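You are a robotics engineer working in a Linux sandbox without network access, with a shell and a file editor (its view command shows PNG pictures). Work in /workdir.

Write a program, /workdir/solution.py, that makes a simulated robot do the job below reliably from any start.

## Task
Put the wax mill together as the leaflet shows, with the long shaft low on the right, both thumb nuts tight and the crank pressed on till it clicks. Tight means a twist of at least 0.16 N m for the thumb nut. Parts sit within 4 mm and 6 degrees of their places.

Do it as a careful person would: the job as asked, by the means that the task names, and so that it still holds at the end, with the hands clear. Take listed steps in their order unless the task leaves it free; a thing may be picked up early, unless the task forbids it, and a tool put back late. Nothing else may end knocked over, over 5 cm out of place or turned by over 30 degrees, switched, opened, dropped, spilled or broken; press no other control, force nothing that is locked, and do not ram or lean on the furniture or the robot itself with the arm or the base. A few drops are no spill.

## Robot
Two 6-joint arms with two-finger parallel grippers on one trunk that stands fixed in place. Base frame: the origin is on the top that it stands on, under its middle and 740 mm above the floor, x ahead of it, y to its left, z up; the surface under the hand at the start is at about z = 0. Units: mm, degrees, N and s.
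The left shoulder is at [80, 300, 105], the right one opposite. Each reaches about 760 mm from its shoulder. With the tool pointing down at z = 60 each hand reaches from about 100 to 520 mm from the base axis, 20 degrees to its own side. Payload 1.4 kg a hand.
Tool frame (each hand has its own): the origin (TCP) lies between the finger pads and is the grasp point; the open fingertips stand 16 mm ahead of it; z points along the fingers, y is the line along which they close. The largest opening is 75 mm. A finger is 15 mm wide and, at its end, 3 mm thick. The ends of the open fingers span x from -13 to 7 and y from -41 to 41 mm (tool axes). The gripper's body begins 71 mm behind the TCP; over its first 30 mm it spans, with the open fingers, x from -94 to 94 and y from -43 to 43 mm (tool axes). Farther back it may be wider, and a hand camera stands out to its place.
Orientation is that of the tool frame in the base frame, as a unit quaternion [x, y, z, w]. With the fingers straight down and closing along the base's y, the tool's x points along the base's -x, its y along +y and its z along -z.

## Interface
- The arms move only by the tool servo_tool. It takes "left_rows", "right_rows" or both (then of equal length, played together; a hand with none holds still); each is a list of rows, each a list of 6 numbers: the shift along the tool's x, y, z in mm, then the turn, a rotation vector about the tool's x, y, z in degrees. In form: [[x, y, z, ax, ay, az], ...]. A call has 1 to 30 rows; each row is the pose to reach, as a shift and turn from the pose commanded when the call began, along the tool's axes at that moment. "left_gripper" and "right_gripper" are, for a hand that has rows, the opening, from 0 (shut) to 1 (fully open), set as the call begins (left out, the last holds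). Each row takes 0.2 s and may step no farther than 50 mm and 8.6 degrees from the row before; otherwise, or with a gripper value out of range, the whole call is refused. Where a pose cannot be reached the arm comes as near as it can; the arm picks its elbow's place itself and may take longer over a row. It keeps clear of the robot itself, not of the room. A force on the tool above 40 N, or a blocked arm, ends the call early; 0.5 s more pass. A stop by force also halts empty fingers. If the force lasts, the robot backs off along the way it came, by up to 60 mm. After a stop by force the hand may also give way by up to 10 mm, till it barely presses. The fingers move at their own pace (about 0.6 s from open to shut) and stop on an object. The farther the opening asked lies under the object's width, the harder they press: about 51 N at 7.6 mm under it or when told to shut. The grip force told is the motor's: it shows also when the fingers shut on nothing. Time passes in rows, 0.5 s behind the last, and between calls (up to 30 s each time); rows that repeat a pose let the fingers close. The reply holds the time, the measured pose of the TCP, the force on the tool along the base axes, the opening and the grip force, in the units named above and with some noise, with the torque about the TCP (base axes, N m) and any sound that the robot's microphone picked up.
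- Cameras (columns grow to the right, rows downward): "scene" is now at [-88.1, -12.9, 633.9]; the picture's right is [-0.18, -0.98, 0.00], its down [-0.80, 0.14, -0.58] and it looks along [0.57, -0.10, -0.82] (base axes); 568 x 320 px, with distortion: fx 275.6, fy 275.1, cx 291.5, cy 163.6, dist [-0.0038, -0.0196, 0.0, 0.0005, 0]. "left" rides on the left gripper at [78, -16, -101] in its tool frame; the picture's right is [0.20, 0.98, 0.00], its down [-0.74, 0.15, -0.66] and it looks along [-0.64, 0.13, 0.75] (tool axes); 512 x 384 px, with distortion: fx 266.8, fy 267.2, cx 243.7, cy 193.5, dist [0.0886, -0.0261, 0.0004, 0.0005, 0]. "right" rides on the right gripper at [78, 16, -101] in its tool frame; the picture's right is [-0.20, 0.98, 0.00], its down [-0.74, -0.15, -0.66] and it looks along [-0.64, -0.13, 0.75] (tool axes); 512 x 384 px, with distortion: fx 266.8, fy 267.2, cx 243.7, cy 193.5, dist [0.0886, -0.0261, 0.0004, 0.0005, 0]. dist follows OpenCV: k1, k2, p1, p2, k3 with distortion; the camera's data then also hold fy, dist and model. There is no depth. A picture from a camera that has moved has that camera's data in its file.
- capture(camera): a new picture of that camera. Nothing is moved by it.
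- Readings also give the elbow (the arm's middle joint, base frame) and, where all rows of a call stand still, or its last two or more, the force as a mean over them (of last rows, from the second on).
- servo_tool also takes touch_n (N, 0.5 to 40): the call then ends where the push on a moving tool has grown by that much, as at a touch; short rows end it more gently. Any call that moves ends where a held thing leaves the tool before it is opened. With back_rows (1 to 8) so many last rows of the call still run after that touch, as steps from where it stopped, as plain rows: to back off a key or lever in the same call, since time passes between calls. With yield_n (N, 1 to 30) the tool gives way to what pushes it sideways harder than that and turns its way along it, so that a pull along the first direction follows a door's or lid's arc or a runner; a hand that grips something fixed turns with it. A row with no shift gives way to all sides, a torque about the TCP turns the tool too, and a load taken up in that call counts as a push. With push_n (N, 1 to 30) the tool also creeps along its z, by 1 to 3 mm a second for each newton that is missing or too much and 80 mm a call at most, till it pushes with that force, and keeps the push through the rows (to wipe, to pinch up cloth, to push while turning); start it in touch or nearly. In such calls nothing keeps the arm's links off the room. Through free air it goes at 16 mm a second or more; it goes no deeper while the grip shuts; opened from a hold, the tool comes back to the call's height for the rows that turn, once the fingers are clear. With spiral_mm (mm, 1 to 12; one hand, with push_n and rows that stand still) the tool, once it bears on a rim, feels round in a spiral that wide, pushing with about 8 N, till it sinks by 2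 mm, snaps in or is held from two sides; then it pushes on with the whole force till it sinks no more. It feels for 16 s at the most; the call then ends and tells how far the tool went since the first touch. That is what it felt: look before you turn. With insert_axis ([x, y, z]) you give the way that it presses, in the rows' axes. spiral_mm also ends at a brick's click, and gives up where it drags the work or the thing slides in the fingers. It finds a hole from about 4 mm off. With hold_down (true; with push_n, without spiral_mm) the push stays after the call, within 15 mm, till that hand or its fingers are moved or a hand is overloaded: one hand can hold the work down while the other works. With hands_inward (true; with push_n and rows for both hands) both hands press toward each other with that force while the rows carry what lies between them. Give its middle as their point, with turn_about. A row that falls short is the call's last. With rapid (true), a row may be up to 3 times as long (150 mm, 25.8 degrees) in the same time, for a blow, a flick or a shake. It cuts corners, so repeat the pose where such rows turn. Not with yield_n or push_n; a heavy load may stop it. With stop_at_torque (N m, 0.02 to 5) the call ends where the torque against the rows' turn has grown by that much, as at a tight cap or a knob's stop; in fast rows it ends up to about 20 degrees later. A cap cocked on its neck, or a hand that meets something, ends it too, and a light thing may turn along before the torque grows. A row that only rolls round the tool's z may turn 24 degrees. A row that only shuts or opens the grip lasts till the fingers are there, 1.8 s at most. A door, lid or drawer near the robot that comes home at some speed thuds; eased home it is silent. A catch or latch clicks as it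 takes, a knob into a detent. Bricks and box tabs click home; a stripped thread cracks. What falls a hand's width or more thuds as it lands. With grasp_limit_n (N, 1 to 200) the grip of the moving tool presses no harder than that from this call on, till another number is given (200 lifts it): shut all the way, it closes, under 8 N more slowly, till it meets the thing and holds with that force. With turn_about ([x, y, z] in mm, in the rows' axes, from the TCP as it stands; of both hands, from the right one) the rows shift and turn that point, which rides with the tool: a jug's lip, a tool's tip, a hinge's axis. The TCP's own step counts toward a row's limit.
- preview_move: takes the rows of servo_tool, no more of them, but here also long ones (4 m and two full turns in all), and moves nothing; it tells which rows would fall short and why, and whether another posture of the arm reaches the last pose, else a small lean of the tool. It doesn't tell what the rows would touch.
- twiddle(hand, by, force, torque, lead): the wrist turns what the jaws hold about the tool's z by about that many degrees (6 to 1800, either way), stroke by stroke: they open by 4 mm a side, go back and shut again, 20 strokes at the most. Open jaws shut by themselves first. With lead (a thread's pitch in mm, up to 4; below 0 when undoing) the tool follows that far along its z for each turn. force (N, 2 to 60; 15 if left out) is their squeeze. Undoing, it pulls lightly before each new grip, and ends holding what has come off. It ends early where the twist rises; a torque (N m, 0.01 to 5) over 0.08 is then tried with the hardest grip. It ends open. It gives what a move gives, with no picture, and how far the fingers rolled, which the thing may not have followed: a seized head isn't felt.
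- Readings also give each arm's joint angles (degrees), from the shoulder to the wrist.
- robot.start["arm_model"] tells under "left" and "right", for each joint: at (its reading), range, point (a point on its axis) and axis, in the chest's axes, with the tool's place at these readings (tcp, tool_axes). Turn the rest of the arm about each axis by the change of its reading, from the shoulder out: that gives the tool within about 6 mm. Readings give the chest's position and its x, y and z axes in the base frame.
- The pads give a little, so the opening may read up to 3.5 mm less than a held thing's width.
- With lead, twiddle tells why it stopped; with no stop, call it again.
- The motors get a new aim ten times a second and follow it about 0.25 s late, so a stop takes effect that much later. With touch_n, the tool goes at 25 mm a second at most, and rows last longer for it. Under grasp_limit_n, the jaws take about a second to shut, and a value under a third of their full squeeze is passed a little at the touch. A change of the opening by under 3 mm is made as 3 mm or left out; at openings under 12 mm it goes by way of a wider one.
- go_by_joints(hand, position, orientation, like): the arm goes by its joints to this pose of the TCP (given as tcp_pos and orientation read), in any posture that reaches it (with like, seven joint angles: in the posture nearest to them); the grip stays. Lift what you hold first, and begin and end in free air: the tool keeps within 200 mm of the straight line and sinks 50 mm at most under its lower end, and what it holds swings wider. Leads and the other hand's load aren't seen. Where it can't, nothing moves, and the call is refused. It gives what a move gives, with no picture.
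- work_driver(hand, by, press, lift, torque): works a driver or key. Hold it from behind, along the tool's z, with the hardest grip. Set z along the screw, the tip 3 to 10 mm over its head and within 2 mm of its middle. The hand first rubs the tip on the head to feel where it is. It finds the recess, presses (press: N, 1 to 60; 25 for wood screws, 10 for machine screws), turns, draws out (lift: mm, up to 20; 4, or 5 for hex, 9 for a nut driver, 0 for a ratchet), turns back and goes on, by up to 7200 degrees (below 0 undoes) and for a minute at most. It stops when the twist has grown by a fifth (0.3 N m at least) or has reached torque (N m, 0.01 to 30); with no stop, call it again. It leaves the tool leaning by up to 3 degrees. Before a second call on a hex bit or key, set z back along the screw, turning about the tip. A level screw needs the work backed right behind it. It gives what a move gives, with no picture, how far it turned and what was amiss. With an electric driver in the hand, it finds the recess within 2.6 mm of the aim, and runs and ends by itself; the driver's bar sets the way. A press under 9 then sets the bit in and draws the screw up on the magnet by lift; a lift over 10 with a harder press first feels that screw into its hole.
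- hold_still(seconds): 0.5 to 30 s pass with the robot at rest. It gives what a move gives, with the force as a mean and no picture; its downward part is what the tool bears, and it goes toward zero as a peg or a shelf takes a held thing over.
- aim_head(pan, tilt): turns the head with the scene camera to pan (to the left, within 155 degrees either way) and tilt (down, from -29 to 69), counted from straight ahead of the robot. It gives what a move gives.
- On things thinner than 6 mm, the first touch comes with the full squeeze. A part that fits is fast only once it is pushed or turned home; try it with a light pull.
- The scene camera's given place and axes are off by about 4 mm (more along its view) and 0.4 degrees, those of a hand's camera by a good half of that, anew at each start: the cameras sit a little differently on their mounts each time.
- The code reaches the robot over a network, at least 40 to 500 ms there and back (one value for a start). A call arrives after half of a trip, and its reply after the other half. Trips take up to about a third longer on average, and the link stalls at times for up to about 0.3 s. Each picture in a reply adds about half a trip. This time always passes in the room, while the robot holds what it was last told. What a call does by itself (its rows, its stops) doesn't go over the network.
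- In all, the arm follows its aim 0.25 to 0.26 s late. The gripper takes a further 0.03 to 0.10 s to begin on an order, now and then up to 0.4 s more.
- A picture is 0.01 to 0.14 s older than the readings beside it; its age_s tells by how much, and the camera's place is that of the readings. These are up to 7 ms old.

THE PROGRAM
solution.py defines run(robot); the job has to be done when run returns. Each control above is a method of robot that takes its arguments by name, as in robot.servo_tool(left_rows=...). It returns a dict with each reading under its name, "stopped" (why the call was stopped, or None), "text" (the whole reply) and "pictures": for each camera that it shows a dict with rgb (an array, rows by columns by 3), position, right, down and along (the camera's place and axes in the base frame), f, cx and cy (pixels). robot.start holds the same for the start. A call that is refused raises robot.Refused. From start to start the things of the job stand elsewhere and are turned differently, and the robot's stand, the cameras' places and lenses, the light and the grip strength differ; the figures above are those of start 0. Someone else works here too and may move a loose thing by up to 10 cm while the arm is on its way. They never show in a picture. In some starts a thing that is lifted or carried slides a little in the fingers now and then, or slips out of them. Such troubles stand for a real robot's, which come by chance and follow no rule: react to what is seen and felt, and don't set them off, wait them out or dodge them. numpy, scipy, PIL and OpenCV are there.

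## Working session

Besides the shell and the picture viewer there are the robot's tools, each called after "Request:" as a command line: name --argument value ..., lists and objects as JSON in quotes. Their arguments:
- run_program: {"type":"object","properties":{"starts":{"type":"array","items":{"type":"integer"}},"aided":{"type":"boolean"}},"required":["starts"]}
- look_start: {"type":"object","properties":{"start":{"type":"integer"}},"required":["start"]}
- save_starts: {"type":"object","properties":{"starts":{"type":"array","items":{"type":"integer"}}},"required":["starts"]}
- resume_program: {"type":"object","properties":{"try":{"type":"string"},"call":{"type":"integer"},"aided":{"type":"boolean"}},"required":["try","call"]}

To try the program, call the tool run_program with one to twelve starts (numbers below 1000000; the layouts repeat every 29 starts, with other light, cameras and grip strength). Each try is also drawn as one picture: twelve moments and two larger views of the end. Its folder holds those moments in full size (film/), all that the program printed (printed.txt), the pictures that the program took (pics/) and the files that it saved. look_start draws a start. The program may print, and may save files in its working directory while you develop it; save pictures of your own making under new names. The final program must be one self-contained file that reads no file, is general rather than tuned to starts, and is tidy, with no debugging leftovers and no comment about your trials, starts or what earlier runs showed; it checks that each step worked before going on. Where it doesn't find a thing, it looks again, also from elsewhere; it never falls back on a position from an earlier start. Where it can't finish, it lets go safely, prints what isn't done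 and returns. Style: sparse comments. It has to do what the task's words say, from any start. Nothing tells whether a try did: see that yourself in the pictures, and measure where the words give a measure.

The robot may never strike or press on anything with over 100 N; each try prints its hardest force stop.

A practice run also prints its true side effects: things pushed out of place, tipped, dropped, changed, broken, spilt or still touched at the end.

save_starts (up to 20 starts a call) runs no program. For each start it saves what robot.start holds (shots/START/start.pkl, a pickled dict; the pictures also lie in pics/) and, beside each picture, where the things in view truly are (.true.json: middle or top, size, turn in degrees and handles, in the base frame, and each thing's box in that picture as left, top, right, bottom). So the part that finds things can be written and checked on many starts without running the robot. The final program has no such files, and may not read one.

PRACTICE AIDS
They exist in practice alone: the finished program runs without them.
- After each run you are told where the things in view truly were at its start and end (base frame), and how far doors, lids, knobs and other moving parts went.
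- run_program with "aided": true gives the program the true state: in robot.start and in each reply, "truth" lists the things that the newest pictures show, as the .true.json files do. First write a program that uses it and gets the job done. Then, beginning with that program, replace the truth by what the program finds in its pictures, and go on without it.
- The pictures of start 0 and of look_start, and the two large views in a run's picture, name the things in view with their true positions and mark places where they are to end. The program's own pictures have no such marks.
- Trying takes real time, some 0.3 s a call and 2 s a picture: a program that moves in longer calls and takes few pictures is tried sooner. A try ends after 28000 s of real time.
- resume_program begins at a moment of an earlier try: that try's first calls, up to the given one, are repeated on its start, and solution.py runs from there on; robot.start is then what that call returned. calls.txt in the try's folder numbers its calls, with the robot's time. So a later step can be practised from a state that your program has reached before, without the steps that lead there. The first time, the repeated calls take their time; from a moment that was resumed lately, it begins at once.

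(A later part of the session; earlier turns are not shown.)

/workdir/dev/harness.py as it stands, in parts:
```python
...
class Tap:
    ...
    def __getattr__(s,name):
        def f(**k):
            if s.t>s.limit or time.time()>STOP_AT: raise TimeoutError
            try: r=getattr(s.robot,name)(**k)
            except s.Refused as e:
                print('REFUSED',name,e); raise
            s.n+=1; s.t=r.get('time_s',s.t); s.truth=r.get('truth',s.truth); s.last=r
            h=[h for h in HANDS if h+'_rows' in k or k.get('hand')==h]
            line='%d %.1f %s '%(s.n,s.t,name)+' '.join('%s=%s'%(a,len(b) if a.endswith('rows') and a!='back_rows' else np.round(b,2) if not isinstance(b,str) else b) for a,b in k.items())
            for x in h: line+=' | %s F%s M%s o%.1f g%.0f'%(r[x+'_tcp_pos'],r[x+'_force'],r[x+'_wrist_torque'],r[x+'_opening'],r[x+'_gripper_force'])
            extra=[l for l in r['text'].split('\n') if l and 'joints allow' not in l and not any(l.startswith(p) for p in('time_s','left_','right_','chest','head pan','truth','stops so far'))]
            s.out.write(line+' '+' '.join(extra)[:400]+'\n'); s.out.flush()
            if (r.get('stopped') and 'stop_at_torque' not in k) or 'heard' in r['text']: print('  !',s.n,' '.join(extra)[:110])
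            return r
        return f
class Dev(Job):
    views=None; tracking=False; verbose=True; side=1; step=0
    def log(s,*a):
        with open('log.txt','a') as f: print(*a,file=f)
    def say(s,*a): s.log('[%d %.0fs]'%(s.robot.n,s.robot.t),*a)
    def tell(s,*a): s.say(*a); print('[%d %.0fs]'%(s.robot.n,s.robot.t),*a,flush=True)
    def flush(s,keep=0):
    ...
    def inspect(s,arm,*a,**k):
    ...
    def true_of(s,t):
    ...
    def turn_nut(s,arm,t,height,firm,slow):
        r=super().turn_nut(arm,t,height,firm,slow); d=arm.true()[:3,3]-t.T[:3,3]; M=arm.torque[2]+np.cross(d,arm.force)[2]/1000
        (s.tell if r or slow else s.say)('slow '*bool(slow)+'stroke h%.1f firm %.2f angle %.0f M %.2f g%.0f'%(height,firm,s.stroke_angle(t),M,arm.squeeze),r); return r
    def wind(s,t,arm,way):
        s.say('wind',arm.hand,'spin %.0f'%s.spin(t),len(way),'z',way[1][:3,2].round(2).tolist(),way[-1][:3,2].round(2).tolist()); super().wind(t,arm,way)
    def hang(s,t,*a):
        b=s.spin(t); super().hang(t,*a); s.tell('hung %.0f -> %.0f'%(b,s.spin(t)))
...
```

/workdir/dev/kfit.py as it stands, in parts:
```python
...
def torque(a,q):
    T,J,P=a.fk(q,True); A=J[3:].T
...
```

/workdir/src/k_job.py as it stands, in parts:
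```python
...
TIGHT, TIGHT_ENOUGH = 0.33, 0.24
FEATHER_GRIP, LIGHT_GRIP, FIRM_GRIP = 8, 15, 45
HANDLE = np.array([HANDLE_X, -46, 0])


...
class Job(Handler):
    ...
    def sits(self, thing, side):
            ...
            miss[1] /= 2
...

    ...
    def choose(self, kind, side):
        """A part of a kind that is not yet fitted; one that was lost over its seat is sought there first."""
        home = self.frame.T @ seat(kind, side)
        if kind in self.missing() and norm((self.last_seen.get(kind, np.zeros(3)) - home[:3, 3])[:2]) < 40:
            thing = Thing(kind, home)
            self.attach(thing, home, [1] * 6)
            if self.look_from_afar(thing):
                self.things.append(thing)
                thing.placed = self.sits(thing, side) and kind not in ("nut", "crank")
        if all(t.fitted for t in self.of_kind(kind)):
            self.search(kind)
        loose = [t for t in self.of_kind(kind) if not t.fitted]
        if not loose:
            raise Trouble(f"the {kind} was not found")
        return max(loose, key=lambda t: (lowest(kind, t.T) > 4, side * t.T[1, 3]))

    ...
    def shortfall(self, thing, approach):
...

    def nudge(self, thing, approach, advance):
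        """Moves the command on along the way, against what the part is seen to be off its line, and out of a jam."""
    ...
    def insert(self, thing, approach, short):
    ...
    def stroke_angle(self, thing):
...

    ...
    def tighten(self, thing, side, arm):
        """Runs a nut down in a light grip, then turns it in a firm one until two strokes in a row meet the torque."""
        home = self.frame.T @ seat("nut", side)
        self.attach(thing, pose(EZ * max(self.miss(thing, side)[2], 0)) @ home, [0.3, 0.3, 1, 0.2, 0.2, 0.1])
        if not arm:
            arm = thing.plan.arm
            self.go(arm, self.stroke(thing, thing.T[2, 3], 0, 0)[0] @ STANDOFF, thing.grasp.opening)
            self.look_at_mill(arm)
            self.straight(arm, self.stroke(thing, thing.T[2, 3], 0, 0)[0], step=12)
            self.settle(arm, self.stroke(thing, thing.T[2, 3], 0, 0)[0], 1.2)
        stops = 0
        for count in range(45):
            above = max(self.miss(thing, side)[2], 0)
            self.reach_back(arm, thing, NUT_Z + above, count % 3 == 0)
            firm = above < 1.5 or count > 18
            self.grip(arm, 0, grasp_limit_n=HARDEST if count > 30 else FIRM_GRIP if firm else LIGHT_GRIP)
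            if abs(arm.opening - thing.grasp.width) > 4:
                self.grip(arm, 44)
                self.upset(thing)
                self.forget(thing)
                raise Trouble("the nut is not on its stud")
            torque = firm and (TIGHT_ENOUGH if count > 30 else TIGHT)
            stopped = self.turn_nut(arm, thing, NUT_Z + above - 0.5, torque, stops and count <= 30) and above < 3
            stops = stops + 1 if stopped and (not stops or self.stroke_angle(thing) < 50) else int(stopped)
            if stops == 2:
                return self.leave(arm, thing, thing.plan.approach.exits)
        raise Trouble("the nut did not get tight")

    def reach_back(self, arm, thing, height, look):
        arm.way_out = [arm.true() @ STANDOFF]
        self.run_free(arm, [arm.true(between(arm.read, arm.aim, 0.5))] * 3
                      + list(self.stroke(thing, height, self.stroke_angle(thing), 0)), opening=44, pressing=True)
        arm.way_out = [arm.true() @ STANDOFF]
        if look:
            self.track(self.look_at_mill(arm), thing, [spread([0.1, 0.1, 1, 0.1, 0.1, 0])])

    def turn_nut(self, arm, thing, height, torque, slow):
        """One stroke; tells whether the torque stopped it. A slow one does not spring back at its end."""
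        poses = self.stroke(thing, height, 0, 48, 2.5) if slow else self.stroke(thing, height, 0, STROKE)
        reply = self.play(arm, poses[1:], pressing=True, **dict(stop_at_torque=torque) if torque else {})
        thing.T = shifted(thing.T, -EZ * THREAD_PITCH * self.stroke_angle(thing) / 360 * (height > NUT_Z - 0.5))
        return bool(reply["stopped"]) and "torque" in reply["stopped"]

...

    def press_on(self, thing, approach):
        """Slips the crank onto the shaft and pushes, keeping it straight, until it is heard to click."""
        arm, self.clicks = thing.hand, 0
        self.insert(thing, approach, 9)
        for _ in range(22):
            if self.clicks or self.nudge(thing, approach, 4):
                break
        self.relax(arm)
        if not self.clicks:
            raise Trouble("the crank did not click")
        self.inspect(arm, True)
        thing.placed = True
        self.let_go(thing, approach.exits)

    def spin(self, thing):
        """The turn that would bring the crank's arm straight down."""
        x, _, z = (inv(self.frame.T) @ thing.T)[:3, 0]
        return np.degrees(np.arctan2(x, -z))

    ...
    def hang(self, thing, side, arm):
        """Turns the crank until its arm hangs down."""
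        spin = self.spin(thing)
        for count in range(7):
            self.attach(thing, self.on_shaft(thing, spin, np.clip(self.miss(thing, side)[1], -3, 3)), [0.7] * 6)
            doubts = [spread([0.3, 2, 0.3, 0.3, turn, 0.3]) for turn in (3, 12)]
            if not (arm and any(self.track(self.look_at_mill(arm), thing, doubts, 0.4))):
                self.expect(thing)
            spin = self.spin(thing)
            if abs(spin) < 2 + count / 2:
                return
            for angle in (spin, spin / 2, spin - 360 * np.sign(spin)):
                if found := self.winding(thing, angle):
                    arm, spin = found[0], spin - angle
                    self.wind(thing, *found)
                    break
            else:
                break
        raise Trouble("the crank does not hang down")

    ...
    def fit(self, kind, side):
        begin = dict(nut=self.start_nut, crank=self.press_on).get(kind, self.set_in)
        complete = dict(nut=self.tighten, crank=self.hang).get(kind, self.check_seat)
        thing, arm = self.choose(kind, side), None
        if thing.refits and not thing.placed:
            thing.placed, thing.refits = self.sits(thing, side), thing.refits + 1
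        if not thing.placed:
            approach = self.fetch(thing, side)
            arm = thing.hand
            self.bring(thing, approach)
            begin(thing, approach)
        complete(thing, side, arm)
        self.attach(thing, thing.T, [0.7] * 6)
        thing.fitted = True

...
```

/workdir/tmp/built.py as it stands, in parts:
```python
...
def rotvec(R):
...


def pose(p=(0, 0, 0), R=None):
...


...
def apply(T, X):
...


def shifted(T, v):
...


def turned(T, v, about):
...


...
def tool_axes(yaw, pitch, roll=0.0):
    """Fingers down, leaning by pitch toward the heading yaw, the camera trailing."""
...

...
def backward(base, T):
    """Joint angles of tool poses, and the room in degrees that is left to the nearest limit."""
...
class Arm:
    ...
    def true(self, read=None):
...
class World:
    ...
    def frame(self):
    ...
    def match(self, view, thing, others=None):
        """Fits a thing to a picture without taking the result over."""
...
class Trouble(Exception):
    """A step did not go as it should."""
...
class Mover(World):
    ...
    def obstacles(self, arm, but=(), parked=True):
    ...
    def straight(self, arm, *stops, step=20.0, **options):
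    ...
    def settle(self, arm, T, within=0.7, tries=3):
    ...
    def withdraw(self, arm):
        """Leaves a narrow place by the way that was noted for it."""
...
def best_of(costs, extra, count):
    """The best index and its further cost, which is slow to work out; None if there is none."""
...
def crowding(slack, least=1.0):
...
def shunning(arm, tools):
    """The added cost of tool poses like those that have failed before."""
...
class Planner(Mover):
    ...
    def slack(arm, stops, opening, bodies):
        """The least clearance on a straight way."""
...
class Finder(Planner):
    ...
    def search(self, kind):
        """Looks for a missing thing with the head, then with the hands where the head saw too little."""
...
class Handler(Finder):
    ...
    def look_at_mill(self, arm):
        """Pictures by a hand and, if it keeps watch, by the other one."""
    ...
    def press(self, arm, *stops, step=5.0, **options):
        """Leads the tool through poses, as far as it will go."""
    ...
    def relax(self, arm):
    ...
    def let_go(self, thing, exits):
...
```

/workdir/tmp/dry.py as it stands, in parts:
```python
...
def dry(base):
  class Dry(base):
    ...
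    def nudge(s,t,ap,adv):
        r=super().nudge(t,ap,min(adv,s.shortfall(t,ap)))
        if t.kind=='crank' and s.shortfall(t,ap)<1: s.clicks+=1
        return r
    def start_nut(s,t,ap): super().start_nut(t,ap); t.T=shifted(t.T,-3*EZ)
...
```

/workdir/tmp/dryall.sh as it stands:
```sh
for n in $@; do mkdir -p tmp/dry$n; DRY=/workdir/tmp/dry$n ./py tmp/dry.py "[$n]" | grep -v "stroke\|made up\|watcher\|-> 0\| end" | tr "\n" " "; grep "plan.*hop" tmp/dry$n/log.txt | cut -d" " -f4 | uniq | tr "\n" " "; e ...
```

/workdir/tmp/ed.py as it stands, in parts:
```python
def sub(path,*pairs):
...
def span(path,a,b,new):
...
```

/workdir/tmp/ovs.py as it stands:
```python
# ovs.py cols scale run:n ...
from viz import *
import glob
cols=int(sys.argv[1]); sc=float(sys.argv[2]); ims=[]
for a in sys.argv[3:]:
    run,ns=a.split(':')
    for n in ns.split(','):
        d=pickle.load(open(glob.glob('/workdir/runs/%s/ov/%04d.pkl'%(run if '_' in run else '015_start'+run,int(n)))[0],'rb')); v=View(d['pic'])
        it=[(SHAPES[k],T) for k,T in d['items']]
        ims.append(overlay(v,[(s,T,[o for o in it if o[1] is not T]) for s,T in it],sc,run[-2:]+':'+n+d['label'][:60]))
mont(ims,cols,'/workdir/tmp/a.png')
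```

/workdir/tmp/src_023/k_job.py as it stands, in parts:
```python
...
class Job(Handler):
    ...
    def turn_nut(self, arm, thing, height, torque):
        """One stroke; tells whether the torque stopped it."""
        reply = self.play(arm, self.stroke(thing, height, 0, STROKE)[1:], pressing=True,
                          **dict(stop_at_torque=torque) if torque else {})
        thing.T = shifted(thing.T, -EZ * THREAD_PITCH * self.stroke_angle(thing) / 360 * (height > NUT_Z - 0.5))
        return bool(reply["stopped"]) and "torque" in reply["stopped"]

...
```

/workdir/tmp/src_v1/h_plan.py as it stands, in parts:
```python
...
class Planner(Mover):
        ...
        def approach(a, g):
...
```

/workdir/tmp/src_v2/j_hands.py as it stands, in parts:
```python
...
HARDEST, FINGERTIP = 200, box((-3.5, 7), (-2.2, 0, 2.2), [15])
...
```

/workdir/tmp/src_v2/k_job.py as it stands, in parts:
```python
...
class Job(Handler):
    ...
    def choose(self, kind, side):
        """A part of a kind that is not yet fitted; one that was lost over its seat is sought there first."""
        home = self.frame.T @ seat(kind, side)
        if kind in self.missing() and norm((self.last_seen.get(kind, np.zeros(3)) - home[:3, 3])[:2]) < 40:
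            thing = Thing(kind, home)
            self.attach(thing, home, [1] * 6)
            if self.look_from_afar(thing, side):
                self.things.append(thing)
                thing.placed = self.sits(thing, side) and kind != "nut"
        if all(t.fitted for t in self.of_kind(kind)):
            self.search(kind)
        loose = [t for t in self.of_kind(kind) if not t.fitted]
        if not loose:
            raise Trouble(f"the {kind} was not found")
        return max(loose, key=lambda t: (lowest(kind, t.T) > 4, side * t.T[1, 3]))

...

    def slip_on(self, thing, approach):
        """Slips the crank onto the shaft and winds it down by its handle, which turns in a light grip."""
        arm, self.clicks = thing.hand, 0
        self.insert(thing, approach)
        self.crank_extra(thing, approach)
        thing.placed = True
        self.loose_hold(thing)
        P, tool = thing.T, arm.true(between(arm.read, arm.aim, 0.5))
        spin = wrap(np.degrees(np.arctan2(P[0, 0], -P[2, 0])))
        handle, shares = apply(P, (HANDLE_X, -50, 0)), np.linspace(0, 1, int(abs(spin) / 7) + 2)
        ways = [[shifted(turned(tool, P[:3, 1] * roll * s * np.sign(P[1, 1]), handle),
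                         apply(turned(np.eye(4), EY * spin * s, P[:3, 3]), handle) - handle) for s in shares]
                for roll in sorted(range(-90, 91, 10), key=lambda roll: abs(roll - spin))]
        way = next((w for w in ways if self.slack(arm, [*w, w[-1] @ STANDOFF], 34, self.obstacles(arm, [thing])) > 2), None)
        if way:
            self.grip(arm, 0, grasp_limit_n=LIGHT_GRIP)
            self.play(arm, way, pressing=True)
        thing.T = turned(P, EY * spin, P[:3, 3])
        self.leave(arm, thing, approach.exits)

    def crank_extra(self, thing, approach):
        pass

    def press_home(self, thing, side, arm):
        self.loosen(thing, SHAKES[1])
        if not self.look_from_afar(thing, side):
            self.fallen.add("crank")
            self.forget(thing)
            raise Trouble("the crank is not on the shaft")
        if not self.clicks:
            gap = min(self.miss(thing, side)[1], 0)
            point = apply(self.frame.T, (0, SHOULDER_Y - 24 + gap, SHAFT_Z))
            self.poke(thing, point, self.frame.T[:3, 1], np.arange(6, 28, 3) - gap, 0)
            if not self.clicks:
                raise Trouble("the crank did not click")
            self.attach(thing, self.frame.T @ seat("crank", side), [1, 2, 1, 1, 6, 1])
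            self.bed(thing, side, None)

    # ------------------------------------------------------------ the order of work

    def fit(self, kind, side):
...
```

```bash
cd /workdir && cat > tmp/ck.py <<'E'
import sys,re
for r in sys.argv[1:]:
    L=open(f'runs/{r}/log.txt').read().split('\n'); calls={int(l.split()[0]):l for l in open(f'runs/{r}/calls.log')}
    print(r); on=False; row=[]
    for l in L:
        if 'plan crank' in l and 'final' in l: plan=l
        if 'CHECKPOINT at_crank' in l: on=True; print(' ',plan); row=[]
        m=re.match(r'\[(\d+) .*held crank at \[(.*?)\] miss \[(.*?)\] TRUE \[(.*?)\]',l)
        if on and m:
            n=int(m.group(1)); c=next(calls[k] for k in range(n,0,-1) if 'servo' in calls[k])
            F=eval(re.search(r'F(\[.*?\])',c).group(1)); o=re.search(r' o([\d.]+) g(\d+)',c); p=eval(re.search(r'\| (\[.*?\])',c).group(1))
            row.append('%.0f:%.0f%s%s'%(float(m.group(2).split()[1]),-F[1],'/o'+o.group(1) if float(o.group(1))>25.1 else '','*SNAP' if 'snap' in c else '*STOP' if 'stopped' in c else ''))
            last=(p,o.group(2),m.group(4))
            if len(row)==1: first=p
        if on and ('TROUBLE' in l or 'check crank' in l): on=False; print('   ',*row,'tcp moved',[round(a-b) for a,b in zip(last[0],first)],'g',last[1],last[2])
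E
python3 tmp/ck.py 024_start{32,36,29,31,33,34,38,47,48,64,41,77}
```

```text
024_start32
  [566 1050s] plan crank right w 26 pad [ 57.8 -42.6   0.5] z [0.0, 0.71, -0.7] final c3.3
    -107:0 -101:2 -96:6 -96:3 -95:7 -94:10 -94:11 -94:15 -94:16 -94:17 -94:19/o25.2 -94:19/o25.6 -94:20/o25.6 -93:20/o25.9 -93:21/o25.9 -93:23/o25.9 -93:23/o25.9 -93:26/o26.3 -93:38/o26.3 -93:6/o25.6*STOP tcp moved [1, 18, -8] g 50   29. -130.   94.
  [669 1194s] plan crank right w 26 pad [ 57.8 -41.3   0.6] z [-0.0, 0.71, -0.7] final c4.3
    -106:0 -100:2 -96:7 -95:6 -95:8 -94:10 -94:13 -94:15 -94:17 -94:17/o25.2 -94:18/o25.2 -94:20/o25.6 -94:20/o25.6 -94:20/o25.6 -94:24/o25.9 -95:3/o25.2*STOP tcp moved [6, 13, -9] g 50   24. -134.  105.
  [762 1350s] plan crank right w 26 pad [ 57.8 -42.    0.2] z [0.01, 0.71, -0.7] final c3.3
    -106:1 -104:7 -94:5 -94:9 -94:11 -94:14 -94:15 -94:16 -94:18 -94:20/o25.2 -94:20/o25.2 -94:21/o25.6 -94:20/o25.6 -93:22/o25.9*SNAP -93:5/o25.2 tcp moved [1, 16, -6] g 50   29. -130.   93.
024_start36
  [589 1117s] plan crank right w 26 pad [ 58.  -41.3  -1.4] z [0.0, 0.71, -0.71] final c4.0
    -107:2 -106:8 -106:8 -105:10 -105:9 -112:-0 -112:-1 -108:2 -105:5 -105:10 -104:11 -98:3 -97:5 -95:10 -95:11 -94:15 -95:16 -94:17/o25.4 -94:19/o25.7 -94:17/o25.7 -94:16/o26.0 -94:20/o26.2 -94:20/o26.3 -94:20/o26.5 -94:22/o26.6 -94:31/o26.6 -97:4/o25.3*STOP tcp moved [5, 12, -20] g 56   27. -135.   96.
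  [700 1254s] plan crank right w 26 pad [ 58.  -41.5  -1.5] z [-0.0, 0.76, -0.65] final c2.3
    -107:-0 -102:1 -95:3 -95:5 -95:8 -95:12 -94:15 -94:16 -94:20 -94:22/o25.3 -94:22/o25.5 -94:24/o25.9 -94:27/o25.9*SNAP -94:10/o25.7 tcp moved [-4, 18, -5] g 55   25. -130.   77.
024_start29
  [489 1111s] plan crank right w 26 pad [ 57.9 -42.4   0.7] z [0.01, 0.71, -0.7] final c3.3
    -107:1 -102:1 -96:5 -96:4 -95:8 -94:10 -94:11 -94:14 -94:15 -94:15/o25.2 -94:17/o25.5 -94:19/o25.8 -94:18/o25.8 -94:19/o26.1 -94:21/o26.1*SNAP -94:6/o25.5 tcp moved [2, 16, -8] g 51   28. -130.   93.
024_start31
  [544 1196s] plan crank right w 26 pad [ 58.1 -41.4  -0.7] z [0.01, 0.7, -0.71] final c3.0
    -106:-0 -101:1 -96:7 -96:6 -95:7 -94:11 -94:15 -94:16 -94:18/o25.2 -94:20/o25.5 -94:19/o25.9 -94:21/o25.9 -93:24/o26.2*SNAP -93:5/o25.9 tcp moved [-1, 17, -12] g 54   29. -130.   85.
024_start33
  [576 1232s] plan crank right w 26 pad [ 57.9 -42.4  -1.2] z [0.01, 0.71, -0.71] final c3.3
    -109:1 -105:2 -105:6 -104:5 -95:-0 -94:5 -94:9 -94:11 -94:13 -94:16 -94:16 -94:18/o25.3 -94:21/o25.3 -94:19/o25.8 -94:20/o25.8 -94:21/o25.9 -94:21/o26.2 -93:23/o26.6*SNAP -93:9/o26.2 tcp moved [0, 21, -9] g 51   29. -130.   92.
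024_start34
  [547 1064s] plan crank right w 26 pad [ 57.5 -41.    0.9] z [-0.0, 0.71, -0.7] final c3.0
    -106:1 -99:1 -95:6 -95:5 -94:8 -94:11 -94:12 -94:15 -94:17 -94:17/o25.4 -94:20/o25.6 -93:20/o25.7*SNAP -93:8/o25.6 tcp moved [-2, 17, -4] g 51   28. -130.   89.
024_start38
  [689 1298s] plan crank right w 26 pad [ 58.  -41.1   0.4] z [0.0, 0.71, -0.7] final c3.3
    -106:0 -102:0 -95:5 -95:6 -95:7 -94:10 -94:14 -95:15 -94:16/o25.5 -94:17/o25.8 -93:19/o25.8*SNAP -94:6/o25.5 tcp moved [0, 15, -7] g 56   29. -130.   92.
024_start47
  [546 1332s] plan crank right w 26 pad [ 58.  -41.6  -0.2] z [0.0, 0.71, -0.71] final c3.0
    -107:-0 -101:1 -96:6 -96:6 -96:8 -95:11 -95:15 -95:16 -95:17/o25.2 -95:18/o25.4 -95:21/o25.6 -94:20/o25.8 -94:21/o26.0*SNAP -94:6/o25.6 tcp moved [-1, 17, -11] g 50   29. -130.   85.
024_start48
  [573 1138s] plan crank right w 26 pad [ 57.7 -41.6  -0.7] z [0.0, 0.7, -0.71] final c3.3
    -108:1 -101:0 -96:5 -96:4 -96:8 -95:10 -94:11 -94:14 -94:17 -94:19 -94:21 -94:21/o25.5 -94:22/o25.5 -93:21/o25.8*SNAP -94:3/o25.5 tcp moved [3, 16, -2] g 52   29. -130.   95.
024_start64
  [587 1310s] plan crank right w 26 pad [ 58.1 -41.4  -0.1] z [0.0, 0.71, -0.7] final c3.0
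    -108:1 -104:1 -96:6 -96:4 -96:9 -95:11 -95:16 -94:21*SNAP -94:1 tcp moved [0, 16, -3] g 59   29. -130.   89.
024_start41
  [683 1378s] plan crank right w 26 pad [ 58.  -40.7   1.5] z [0.01, 0.77, -0.63] final c2.0
    -108:1 -102:-0 -96:7 -96:7 -95:10 -95:14 -95:16 -94:19*SNAP -94:6 tcp moved [-1, 15, -2] g 52   24. -131.   75.
024_start77
  [671 1515s] plan crank right w 26 pad [ 57.9 -41.4   0.2] z [0.0, 0.71, -0.71] final c3.3
    -107:1 -101:1 -96:7 -96:5 -95:8 -95:12 -95:16 -94:16 -94:18/o25.2 -94:19/o25.4 -94:20/o25.6 -94:20/o25.8 -94:21/o26.0 -94:22/o26.2 -94:22/o26.4 -93:22/o26.4*SNAP -94:6/o26.0 tcp moved [2, 16, -9] g 52   29. -130.   92.
```

```bash
cd /workdir && ./py tmp/ovs.py 3 0.85 024_start32:587,588,629,630,632,633; ./py tmp/near.py 024_start32:633,724 024_start36:680
```

```text
633
     right
     [  0.6 -37.5  10.7]
     [2.  0.5 1.9]
     bridge 1.6 tool[-87.  38. -53.] mill[  1. -88. 178.]
     block 6.8 tool[-86.  34. -52.] mill[  6. -88. 178.]
     nut 10.8 tool[-96.  38. -57.] mill[ -1. -82. 186.]
724
     right
     [ -3.9 -23.7   7.5]
     [0.  0.3 1.4]
     frame 9.5 tool[-93.  38. -53.] mill[-44. -85. 170.]
     bridge 1.4 tool[-93.  23. -53.] mill[-33. -86. 180.]
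     block 10.8 tool[-80.  16. -51.] mill[-23. -95. 178.]
     nut 0.1 tool[-96.  17. -56.] mill[-31. -85. 188.]
     nut 11.5 tool[-93. -17. -56.] mill[ -6. -89. 209.]
680
     right
     [ -4.6 -31.3  11.9]
     [0.9 0.6 2.2]
     frame 6.6 tool[-93.  38. -53.] mill[-25. -83. 168.]
     bridge -3.3 tool[-96.  32. -56.] mill[-23. -82. 175.]
     bridge 11.3 tool[-80. -17. -51.] mill[ 24. -97. 190.]
     bridge 14.4 tool[-92.  41. -85.] mill[ -44. -100.  188.]
     nut 1.4 tool[-96.  23. -63.] mill[-18. -86. 184.]
     block 4.9 tool[-86.  23. -52.] mill[-11. -89. 172.]
```

View /workdir/tmp/a.png

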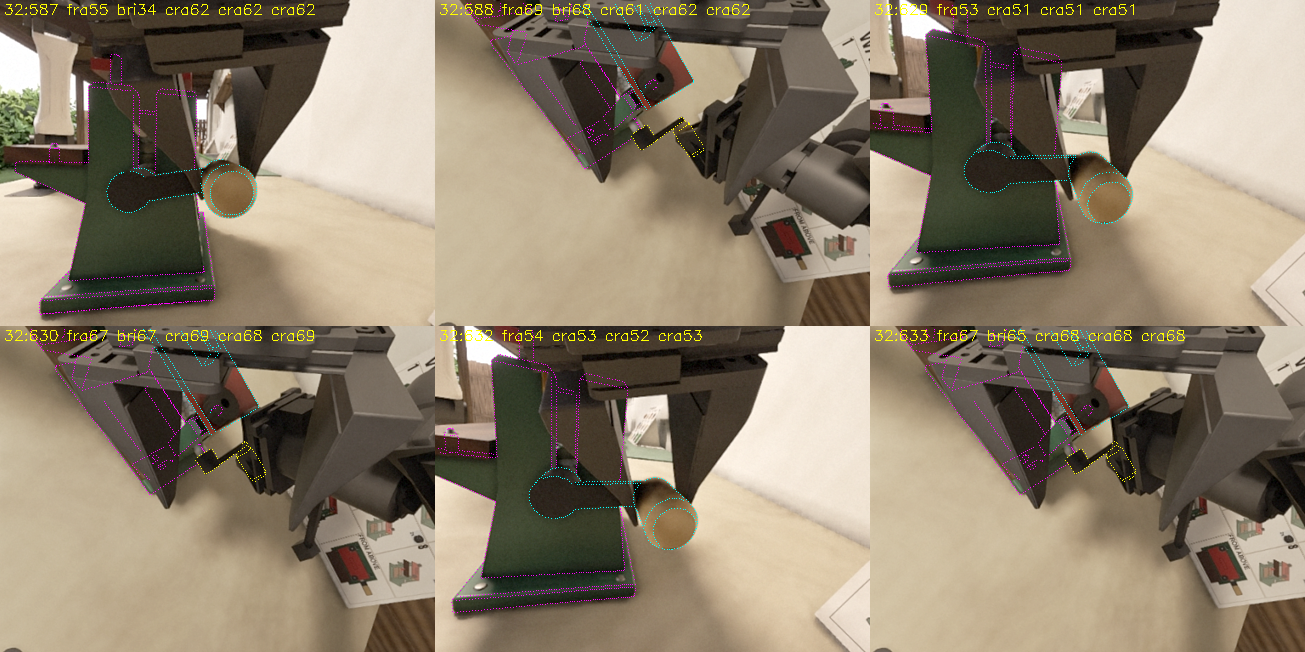

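```bash
cd /workdir && cp -r src tmp/src_024 && cat > tmp/e.py <<'E'
from ed import *
span('src/k_job.py','    def press_on(self, thing, approach):','    def spin(self, thing):','''    def slip_on(self, thing, approach):
        """Slips the crank onto the shaft as far as a light push on its handle takes it."""
        arm, self.clicks = thing.hand, 0
        self.insert(thing, approach, 9)
        for _ in range(8):
            if self.clicks or -arm.force @ approach.direction > 13 or self.nudge(thing, approach, 4):
                break
        self.relax(arm)
        self.inspect(arm, True)
        thing.placed = True
        self.let_go(thing, approach.exits)

    def way_to_hub(self, thing):
        """An arm and the poses, in the mill's axes, that lead its shut fingertips onto the crank's hub."""
        yaw, pitch = box(range(45, 136, 15), range(45, 71, 5), [0]).T[:2]
        tips = np.array([pose(R=tool_axes(*angles)) @ pose(-FINGERTIP) for angles in zip(yaw, pitch)])
        ways = np.array([pose((0, HUB_Y + y, SHAFT_Z + 2)) for y in (-45, -9, 8)]) @ tips[:, None]
        tools = self.frame.T @ ways
        room = np.array([backward(arm.base, tools)[1].min(1) for arm in self.arms])
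        costs = abs(yaw - 90) / 30 + abs(pitch - 55) / 10 + 60 / np.maximum(room, 1)
        costs = np.where(room > 4, costs + [shunning(arm, tools[:, 1]) + 0 * yaw for arm in self.arms], np.inf)

        def crowded(a, k):
            arm = self.arms[a]
            return crowding(min(self.slack(arm, tools[k], 0, self.obstacles(arm, [thing])),
                                self.slack(arm, tools[k, :2], 0, [(thing.shape, thing.T)])))

        if best := best_of(costs, crowded, 80)[0]:
            return self.arms[best[0]], ways[best[1]]
        raise Trouble("the crank's hub is out of reach")

    def press_home(self, thing):
        """Pushes on the hub, harder step by step, until it clicks; returns the arm that did it."""
        arm, way = self.way_to_hub(thing)
        self.attempt = arm, self.frame.T @ way[1]
        self.go(arm, self.frame.T @ way[0], 0)
        self.look_at_mill(arm)
        far, near, _ = self.frame.T @ way
        arm.way_out, along = [far], self.frame.T[:3, 1]
        self.straight(arm, near, step=12)
        self.settle(arm, near, 1.2, 2)
        for _ in range(20):
            tip = apply(arm.true(), FINGERTIP)
            off = apply(near, FINGERTIP) - tip
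            if self.clicks or -arm.force @ along > 33 or norm(np.cross(off, along)) > 9:
                break
            aim = turned(arm.true(arm.aim), 0.6 * rotvec(near @ inv(arm.true())), tip)
            aim = shifted(aim, off - along * (off @ along) + 5 * along)
            if self.press(arm, aim, aim)["stopped"]:
                break
        self.relax(arm)
        self.withdraw(arm)
        return arm

''')
sub('src/k_job.py',
'''HANDLE = np.array([HANDLE_X, -46, 0])
''','''HANDLE, HUB_Y, FINGERTIP = np.array([HANDLE_X, -46, 0]), SHOULDER_Y - 24, np.array([-3.5, 0, 15])
''',
'crank=self.press_on','crank=self.slip_on',
'''self.sits(thing, side) and kind not in ("nut", "crank")''','''self.sits(thing, side) and kind != "nut"''',
'''        """Turns the crank until its arm hangs down."""
        spin = self.spin(thing)
        for count in range(7):
''','''        """Presses the crank home and turns it until its arm hangs down."""
        spin = self.spin(thing)
        for count in range(-1, 7):
''',
'''            spin = self.spin(thing)
            if abs(spin) < 2 + count / 2:
''','''            spin = self.spin(thing)
            if not self.clicks:
                arm = self.press_home(thing)
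                if not self.clicks:
                    raise Trouble("the crank did not click")
                continue
            if abs(spin) < 2 + count / 2:
''',
'''            if stops == 2:
''','''            if stops == 2:
                self.wring(arm, thing)
''',
'''    def reach_back(self''','''    def wring(self, arm, thing):
        """A stop springs back, so the twist is built up once more by small steps."""
        for _ in range(7):
            if arm.torque[2] < TIGHT:
                self.press(arm, turned(arm.true(arm.aim), -2 * EZ, thing.T[:3, 3]))

    def reach_back(self''',
'''"""One stroke; tells whether the torque stopped it. A slow one does not spring back at its end."""''','''"""One stroke; tells whether the torque stopped it."""''')
sub('dev/harness.py','''    def hang(s,t,*a):''','''    def wring(s,arm,t):
        n=s.robot.n; super().wring(arm,t); s.tell('wrung',s.robot.n-n,'M %.2f angle %.0f'%(arm.torque[2],s.stroke_angle(t)))
    def press_home(s,t):
        s.tell('hub: spin %.0f'%s.spin(t),s.true_of(t)); n=s.robot.n; a=super().press_home(t); s.tell('hub done',a.hand,a.true()[:3,2].round(2).tolist(),s.clicks); return a
    def hang(s,t,*a):''',"(s.tell if r or slow else s.say)","s.say")
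sub('tmp/dry.py',"        if t.kind=='crank' and s.shortfall(t,ap)<1: s.clicks+=1\n        return r","        return r\n    def press(s,arm,*a,**k):\n        r=super().press(arm,*a,**k)\n        if not arm.load and arm.opening==0 or s.robot.robot.w<0:\n            if apply(inv(s.frame.T)@arm.true(),FINGERTIP)[1]>HUB_Y: s.clicks+=1\n        return r\n    def press_home(s,t): s.robot.robot.w=0; return super().press_home(t)\n    def wring(s,*a): pass")
E
./py tmp/e.py; grep -n "def box" -A3 src/*.py; (bash tmp/dryall.sh 19 6 3 > tmp/d1.txt 2>&1 & bash tmp/dryall.sh 5 12 1 > tmp/d2.txt 2>&1; wait); cat tmp/d1.txt tmp/d2.txt | cut -c1-400; for r in 32 36 64; do grep "CHECKPOINT at_crank\|CHECKPOINT at_nut-1" runs/024_start$r/log.txt; done; grep -n "^7[6-8][0-9] \|^#\?7[6-8][0-9]" runs/024_start32/calls.txt | head -5 | cut -c1-150
```

```text
src/b_shape.py:6:def box(x, y, z):
src/b_shape.py-7-    return np.array(list(itertools.product(x, y, z)), float)
src/b_shape.py-8-
src/b_shape.py-9-
start 19 [375 497s] hub: spin 100  [375 497s] TROUBLE the crank's hub is out of reach ['press_home', 'press_home', 'press_home', 'way_to_hub'] [378 504s] hub: spin 100  [378 504s] TROUBLE the crank's hub is out of reach ['press_home', 'press_home', 'press_home', 'way_to_hub'] [380 505s] hub: spin 100  [380 505s] TROUBLE the crank's hub is out of reach ['press_home', 'press_home', 'press_home', 'wa
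start 6 [351 490s] hub: spin 90  [351 490s] TROUBLE the crank's hub is out of reach ['press_home', 'press_home', 'press_home', 'way_to_hub'] [354 497s] hub: spin 90  [354 497s] TROUBLE the crank's hub is out of reach ['press_home', 'press_home', 'press_home', 'way_to_hub'] [356 498s] hub: spin 90  [356 498s] TROUBLE the crank's hub is out of reach ['press_home', 'press_home', 'press_home', 'way_to
start 3 [362 487s] hub: spin 100  [362 487s] TROUBLE the crank's hub is out of reach ['press_home', 'press_home', 'press_home', 'way_to_hub'] [365 494s] hub: spin 100  [365 494s] TROUBLE the crank's hub is out of reach ['press_home', 'press_home', 'press_home', 'way_to_hub'] [367 495s] hub: spin 100  [367 495s] TROUBLE the crank's hub is out of reach ['press_home', 'press_home', 'press_home', 'way
start 5 [349 476s] hub: spin 90  [349 476s] TROUBLE the crank's hub is out of reach ['press_home', 'press_home', 'press_home', 'way_to_hub'] [352 481s] hub: spin 90  [352 481s] TROUBLE the crank's hub is out of reach ['press_home', 'press_home', 'press_home', 'way_to_hub'] [354 482s] hub: spin 90  [354 482s] TROUBLE the crank's hub is out of reach ['press_home', 'press_home', 'press_home', 'way_to
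start 12 [368 517s] hub: spin 60  [368 517s] TROUBLE the crank's hub is out of reach ['press_home', 'press_home', 'press_home', 'way_to_hub'] [371 523s] hub: spin 60  [371 523s] TROUBLE the crank's hub is out of reach ['press_home', 'press_home', 'press_home', 'way_to_hub'] [373 524s] hub: spin 60  [373 524s] TROUBLE the crank's hub is out of reach ['press_home', 'press_home', 'press_home', 'way_t
start 1 [365 493s] hub: spin 100  [365 493s] TROUBLE the crank's hub is out of reach ['press_home', 'press_home', 'press_home', 'way_to_hub'] [368 499s] hub: spin 100  [368 499s] TROUBLE the crank's hub is out of reach ['press_home', 'press_home', 'press_home', 'way_to_hub'] [370 500s] hub: spin 100  [370 500s] TROUBLE the crank's hub is out of reach ['press_home', 'press_home', 'press_home', 'way
[424 741s] CHECKPOINT at_nut-1
[576 1065s] CHECKPOINT at_crank1
[679 1210s] CHECKPOINT at_crank1
[778 1370s] CHECKPOINT at_crank1
[439 798s] CHECKPOINT at_nut-1
[602 1134s] CHECKPOINT at_crank1
[716 1276s] CHECKPOINT at_crank1
[454 996s] CHECKPOINT at_nut-1
[600 1333s] CHECKPOINT at_crank1
760:760 1348.3 s servo_tool
761:761 1349.5 s servo_tool
762:762 1349.5 s capture
763:763 1353.8 s servo_tool
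764:764 1358.1 s servo_tool
```

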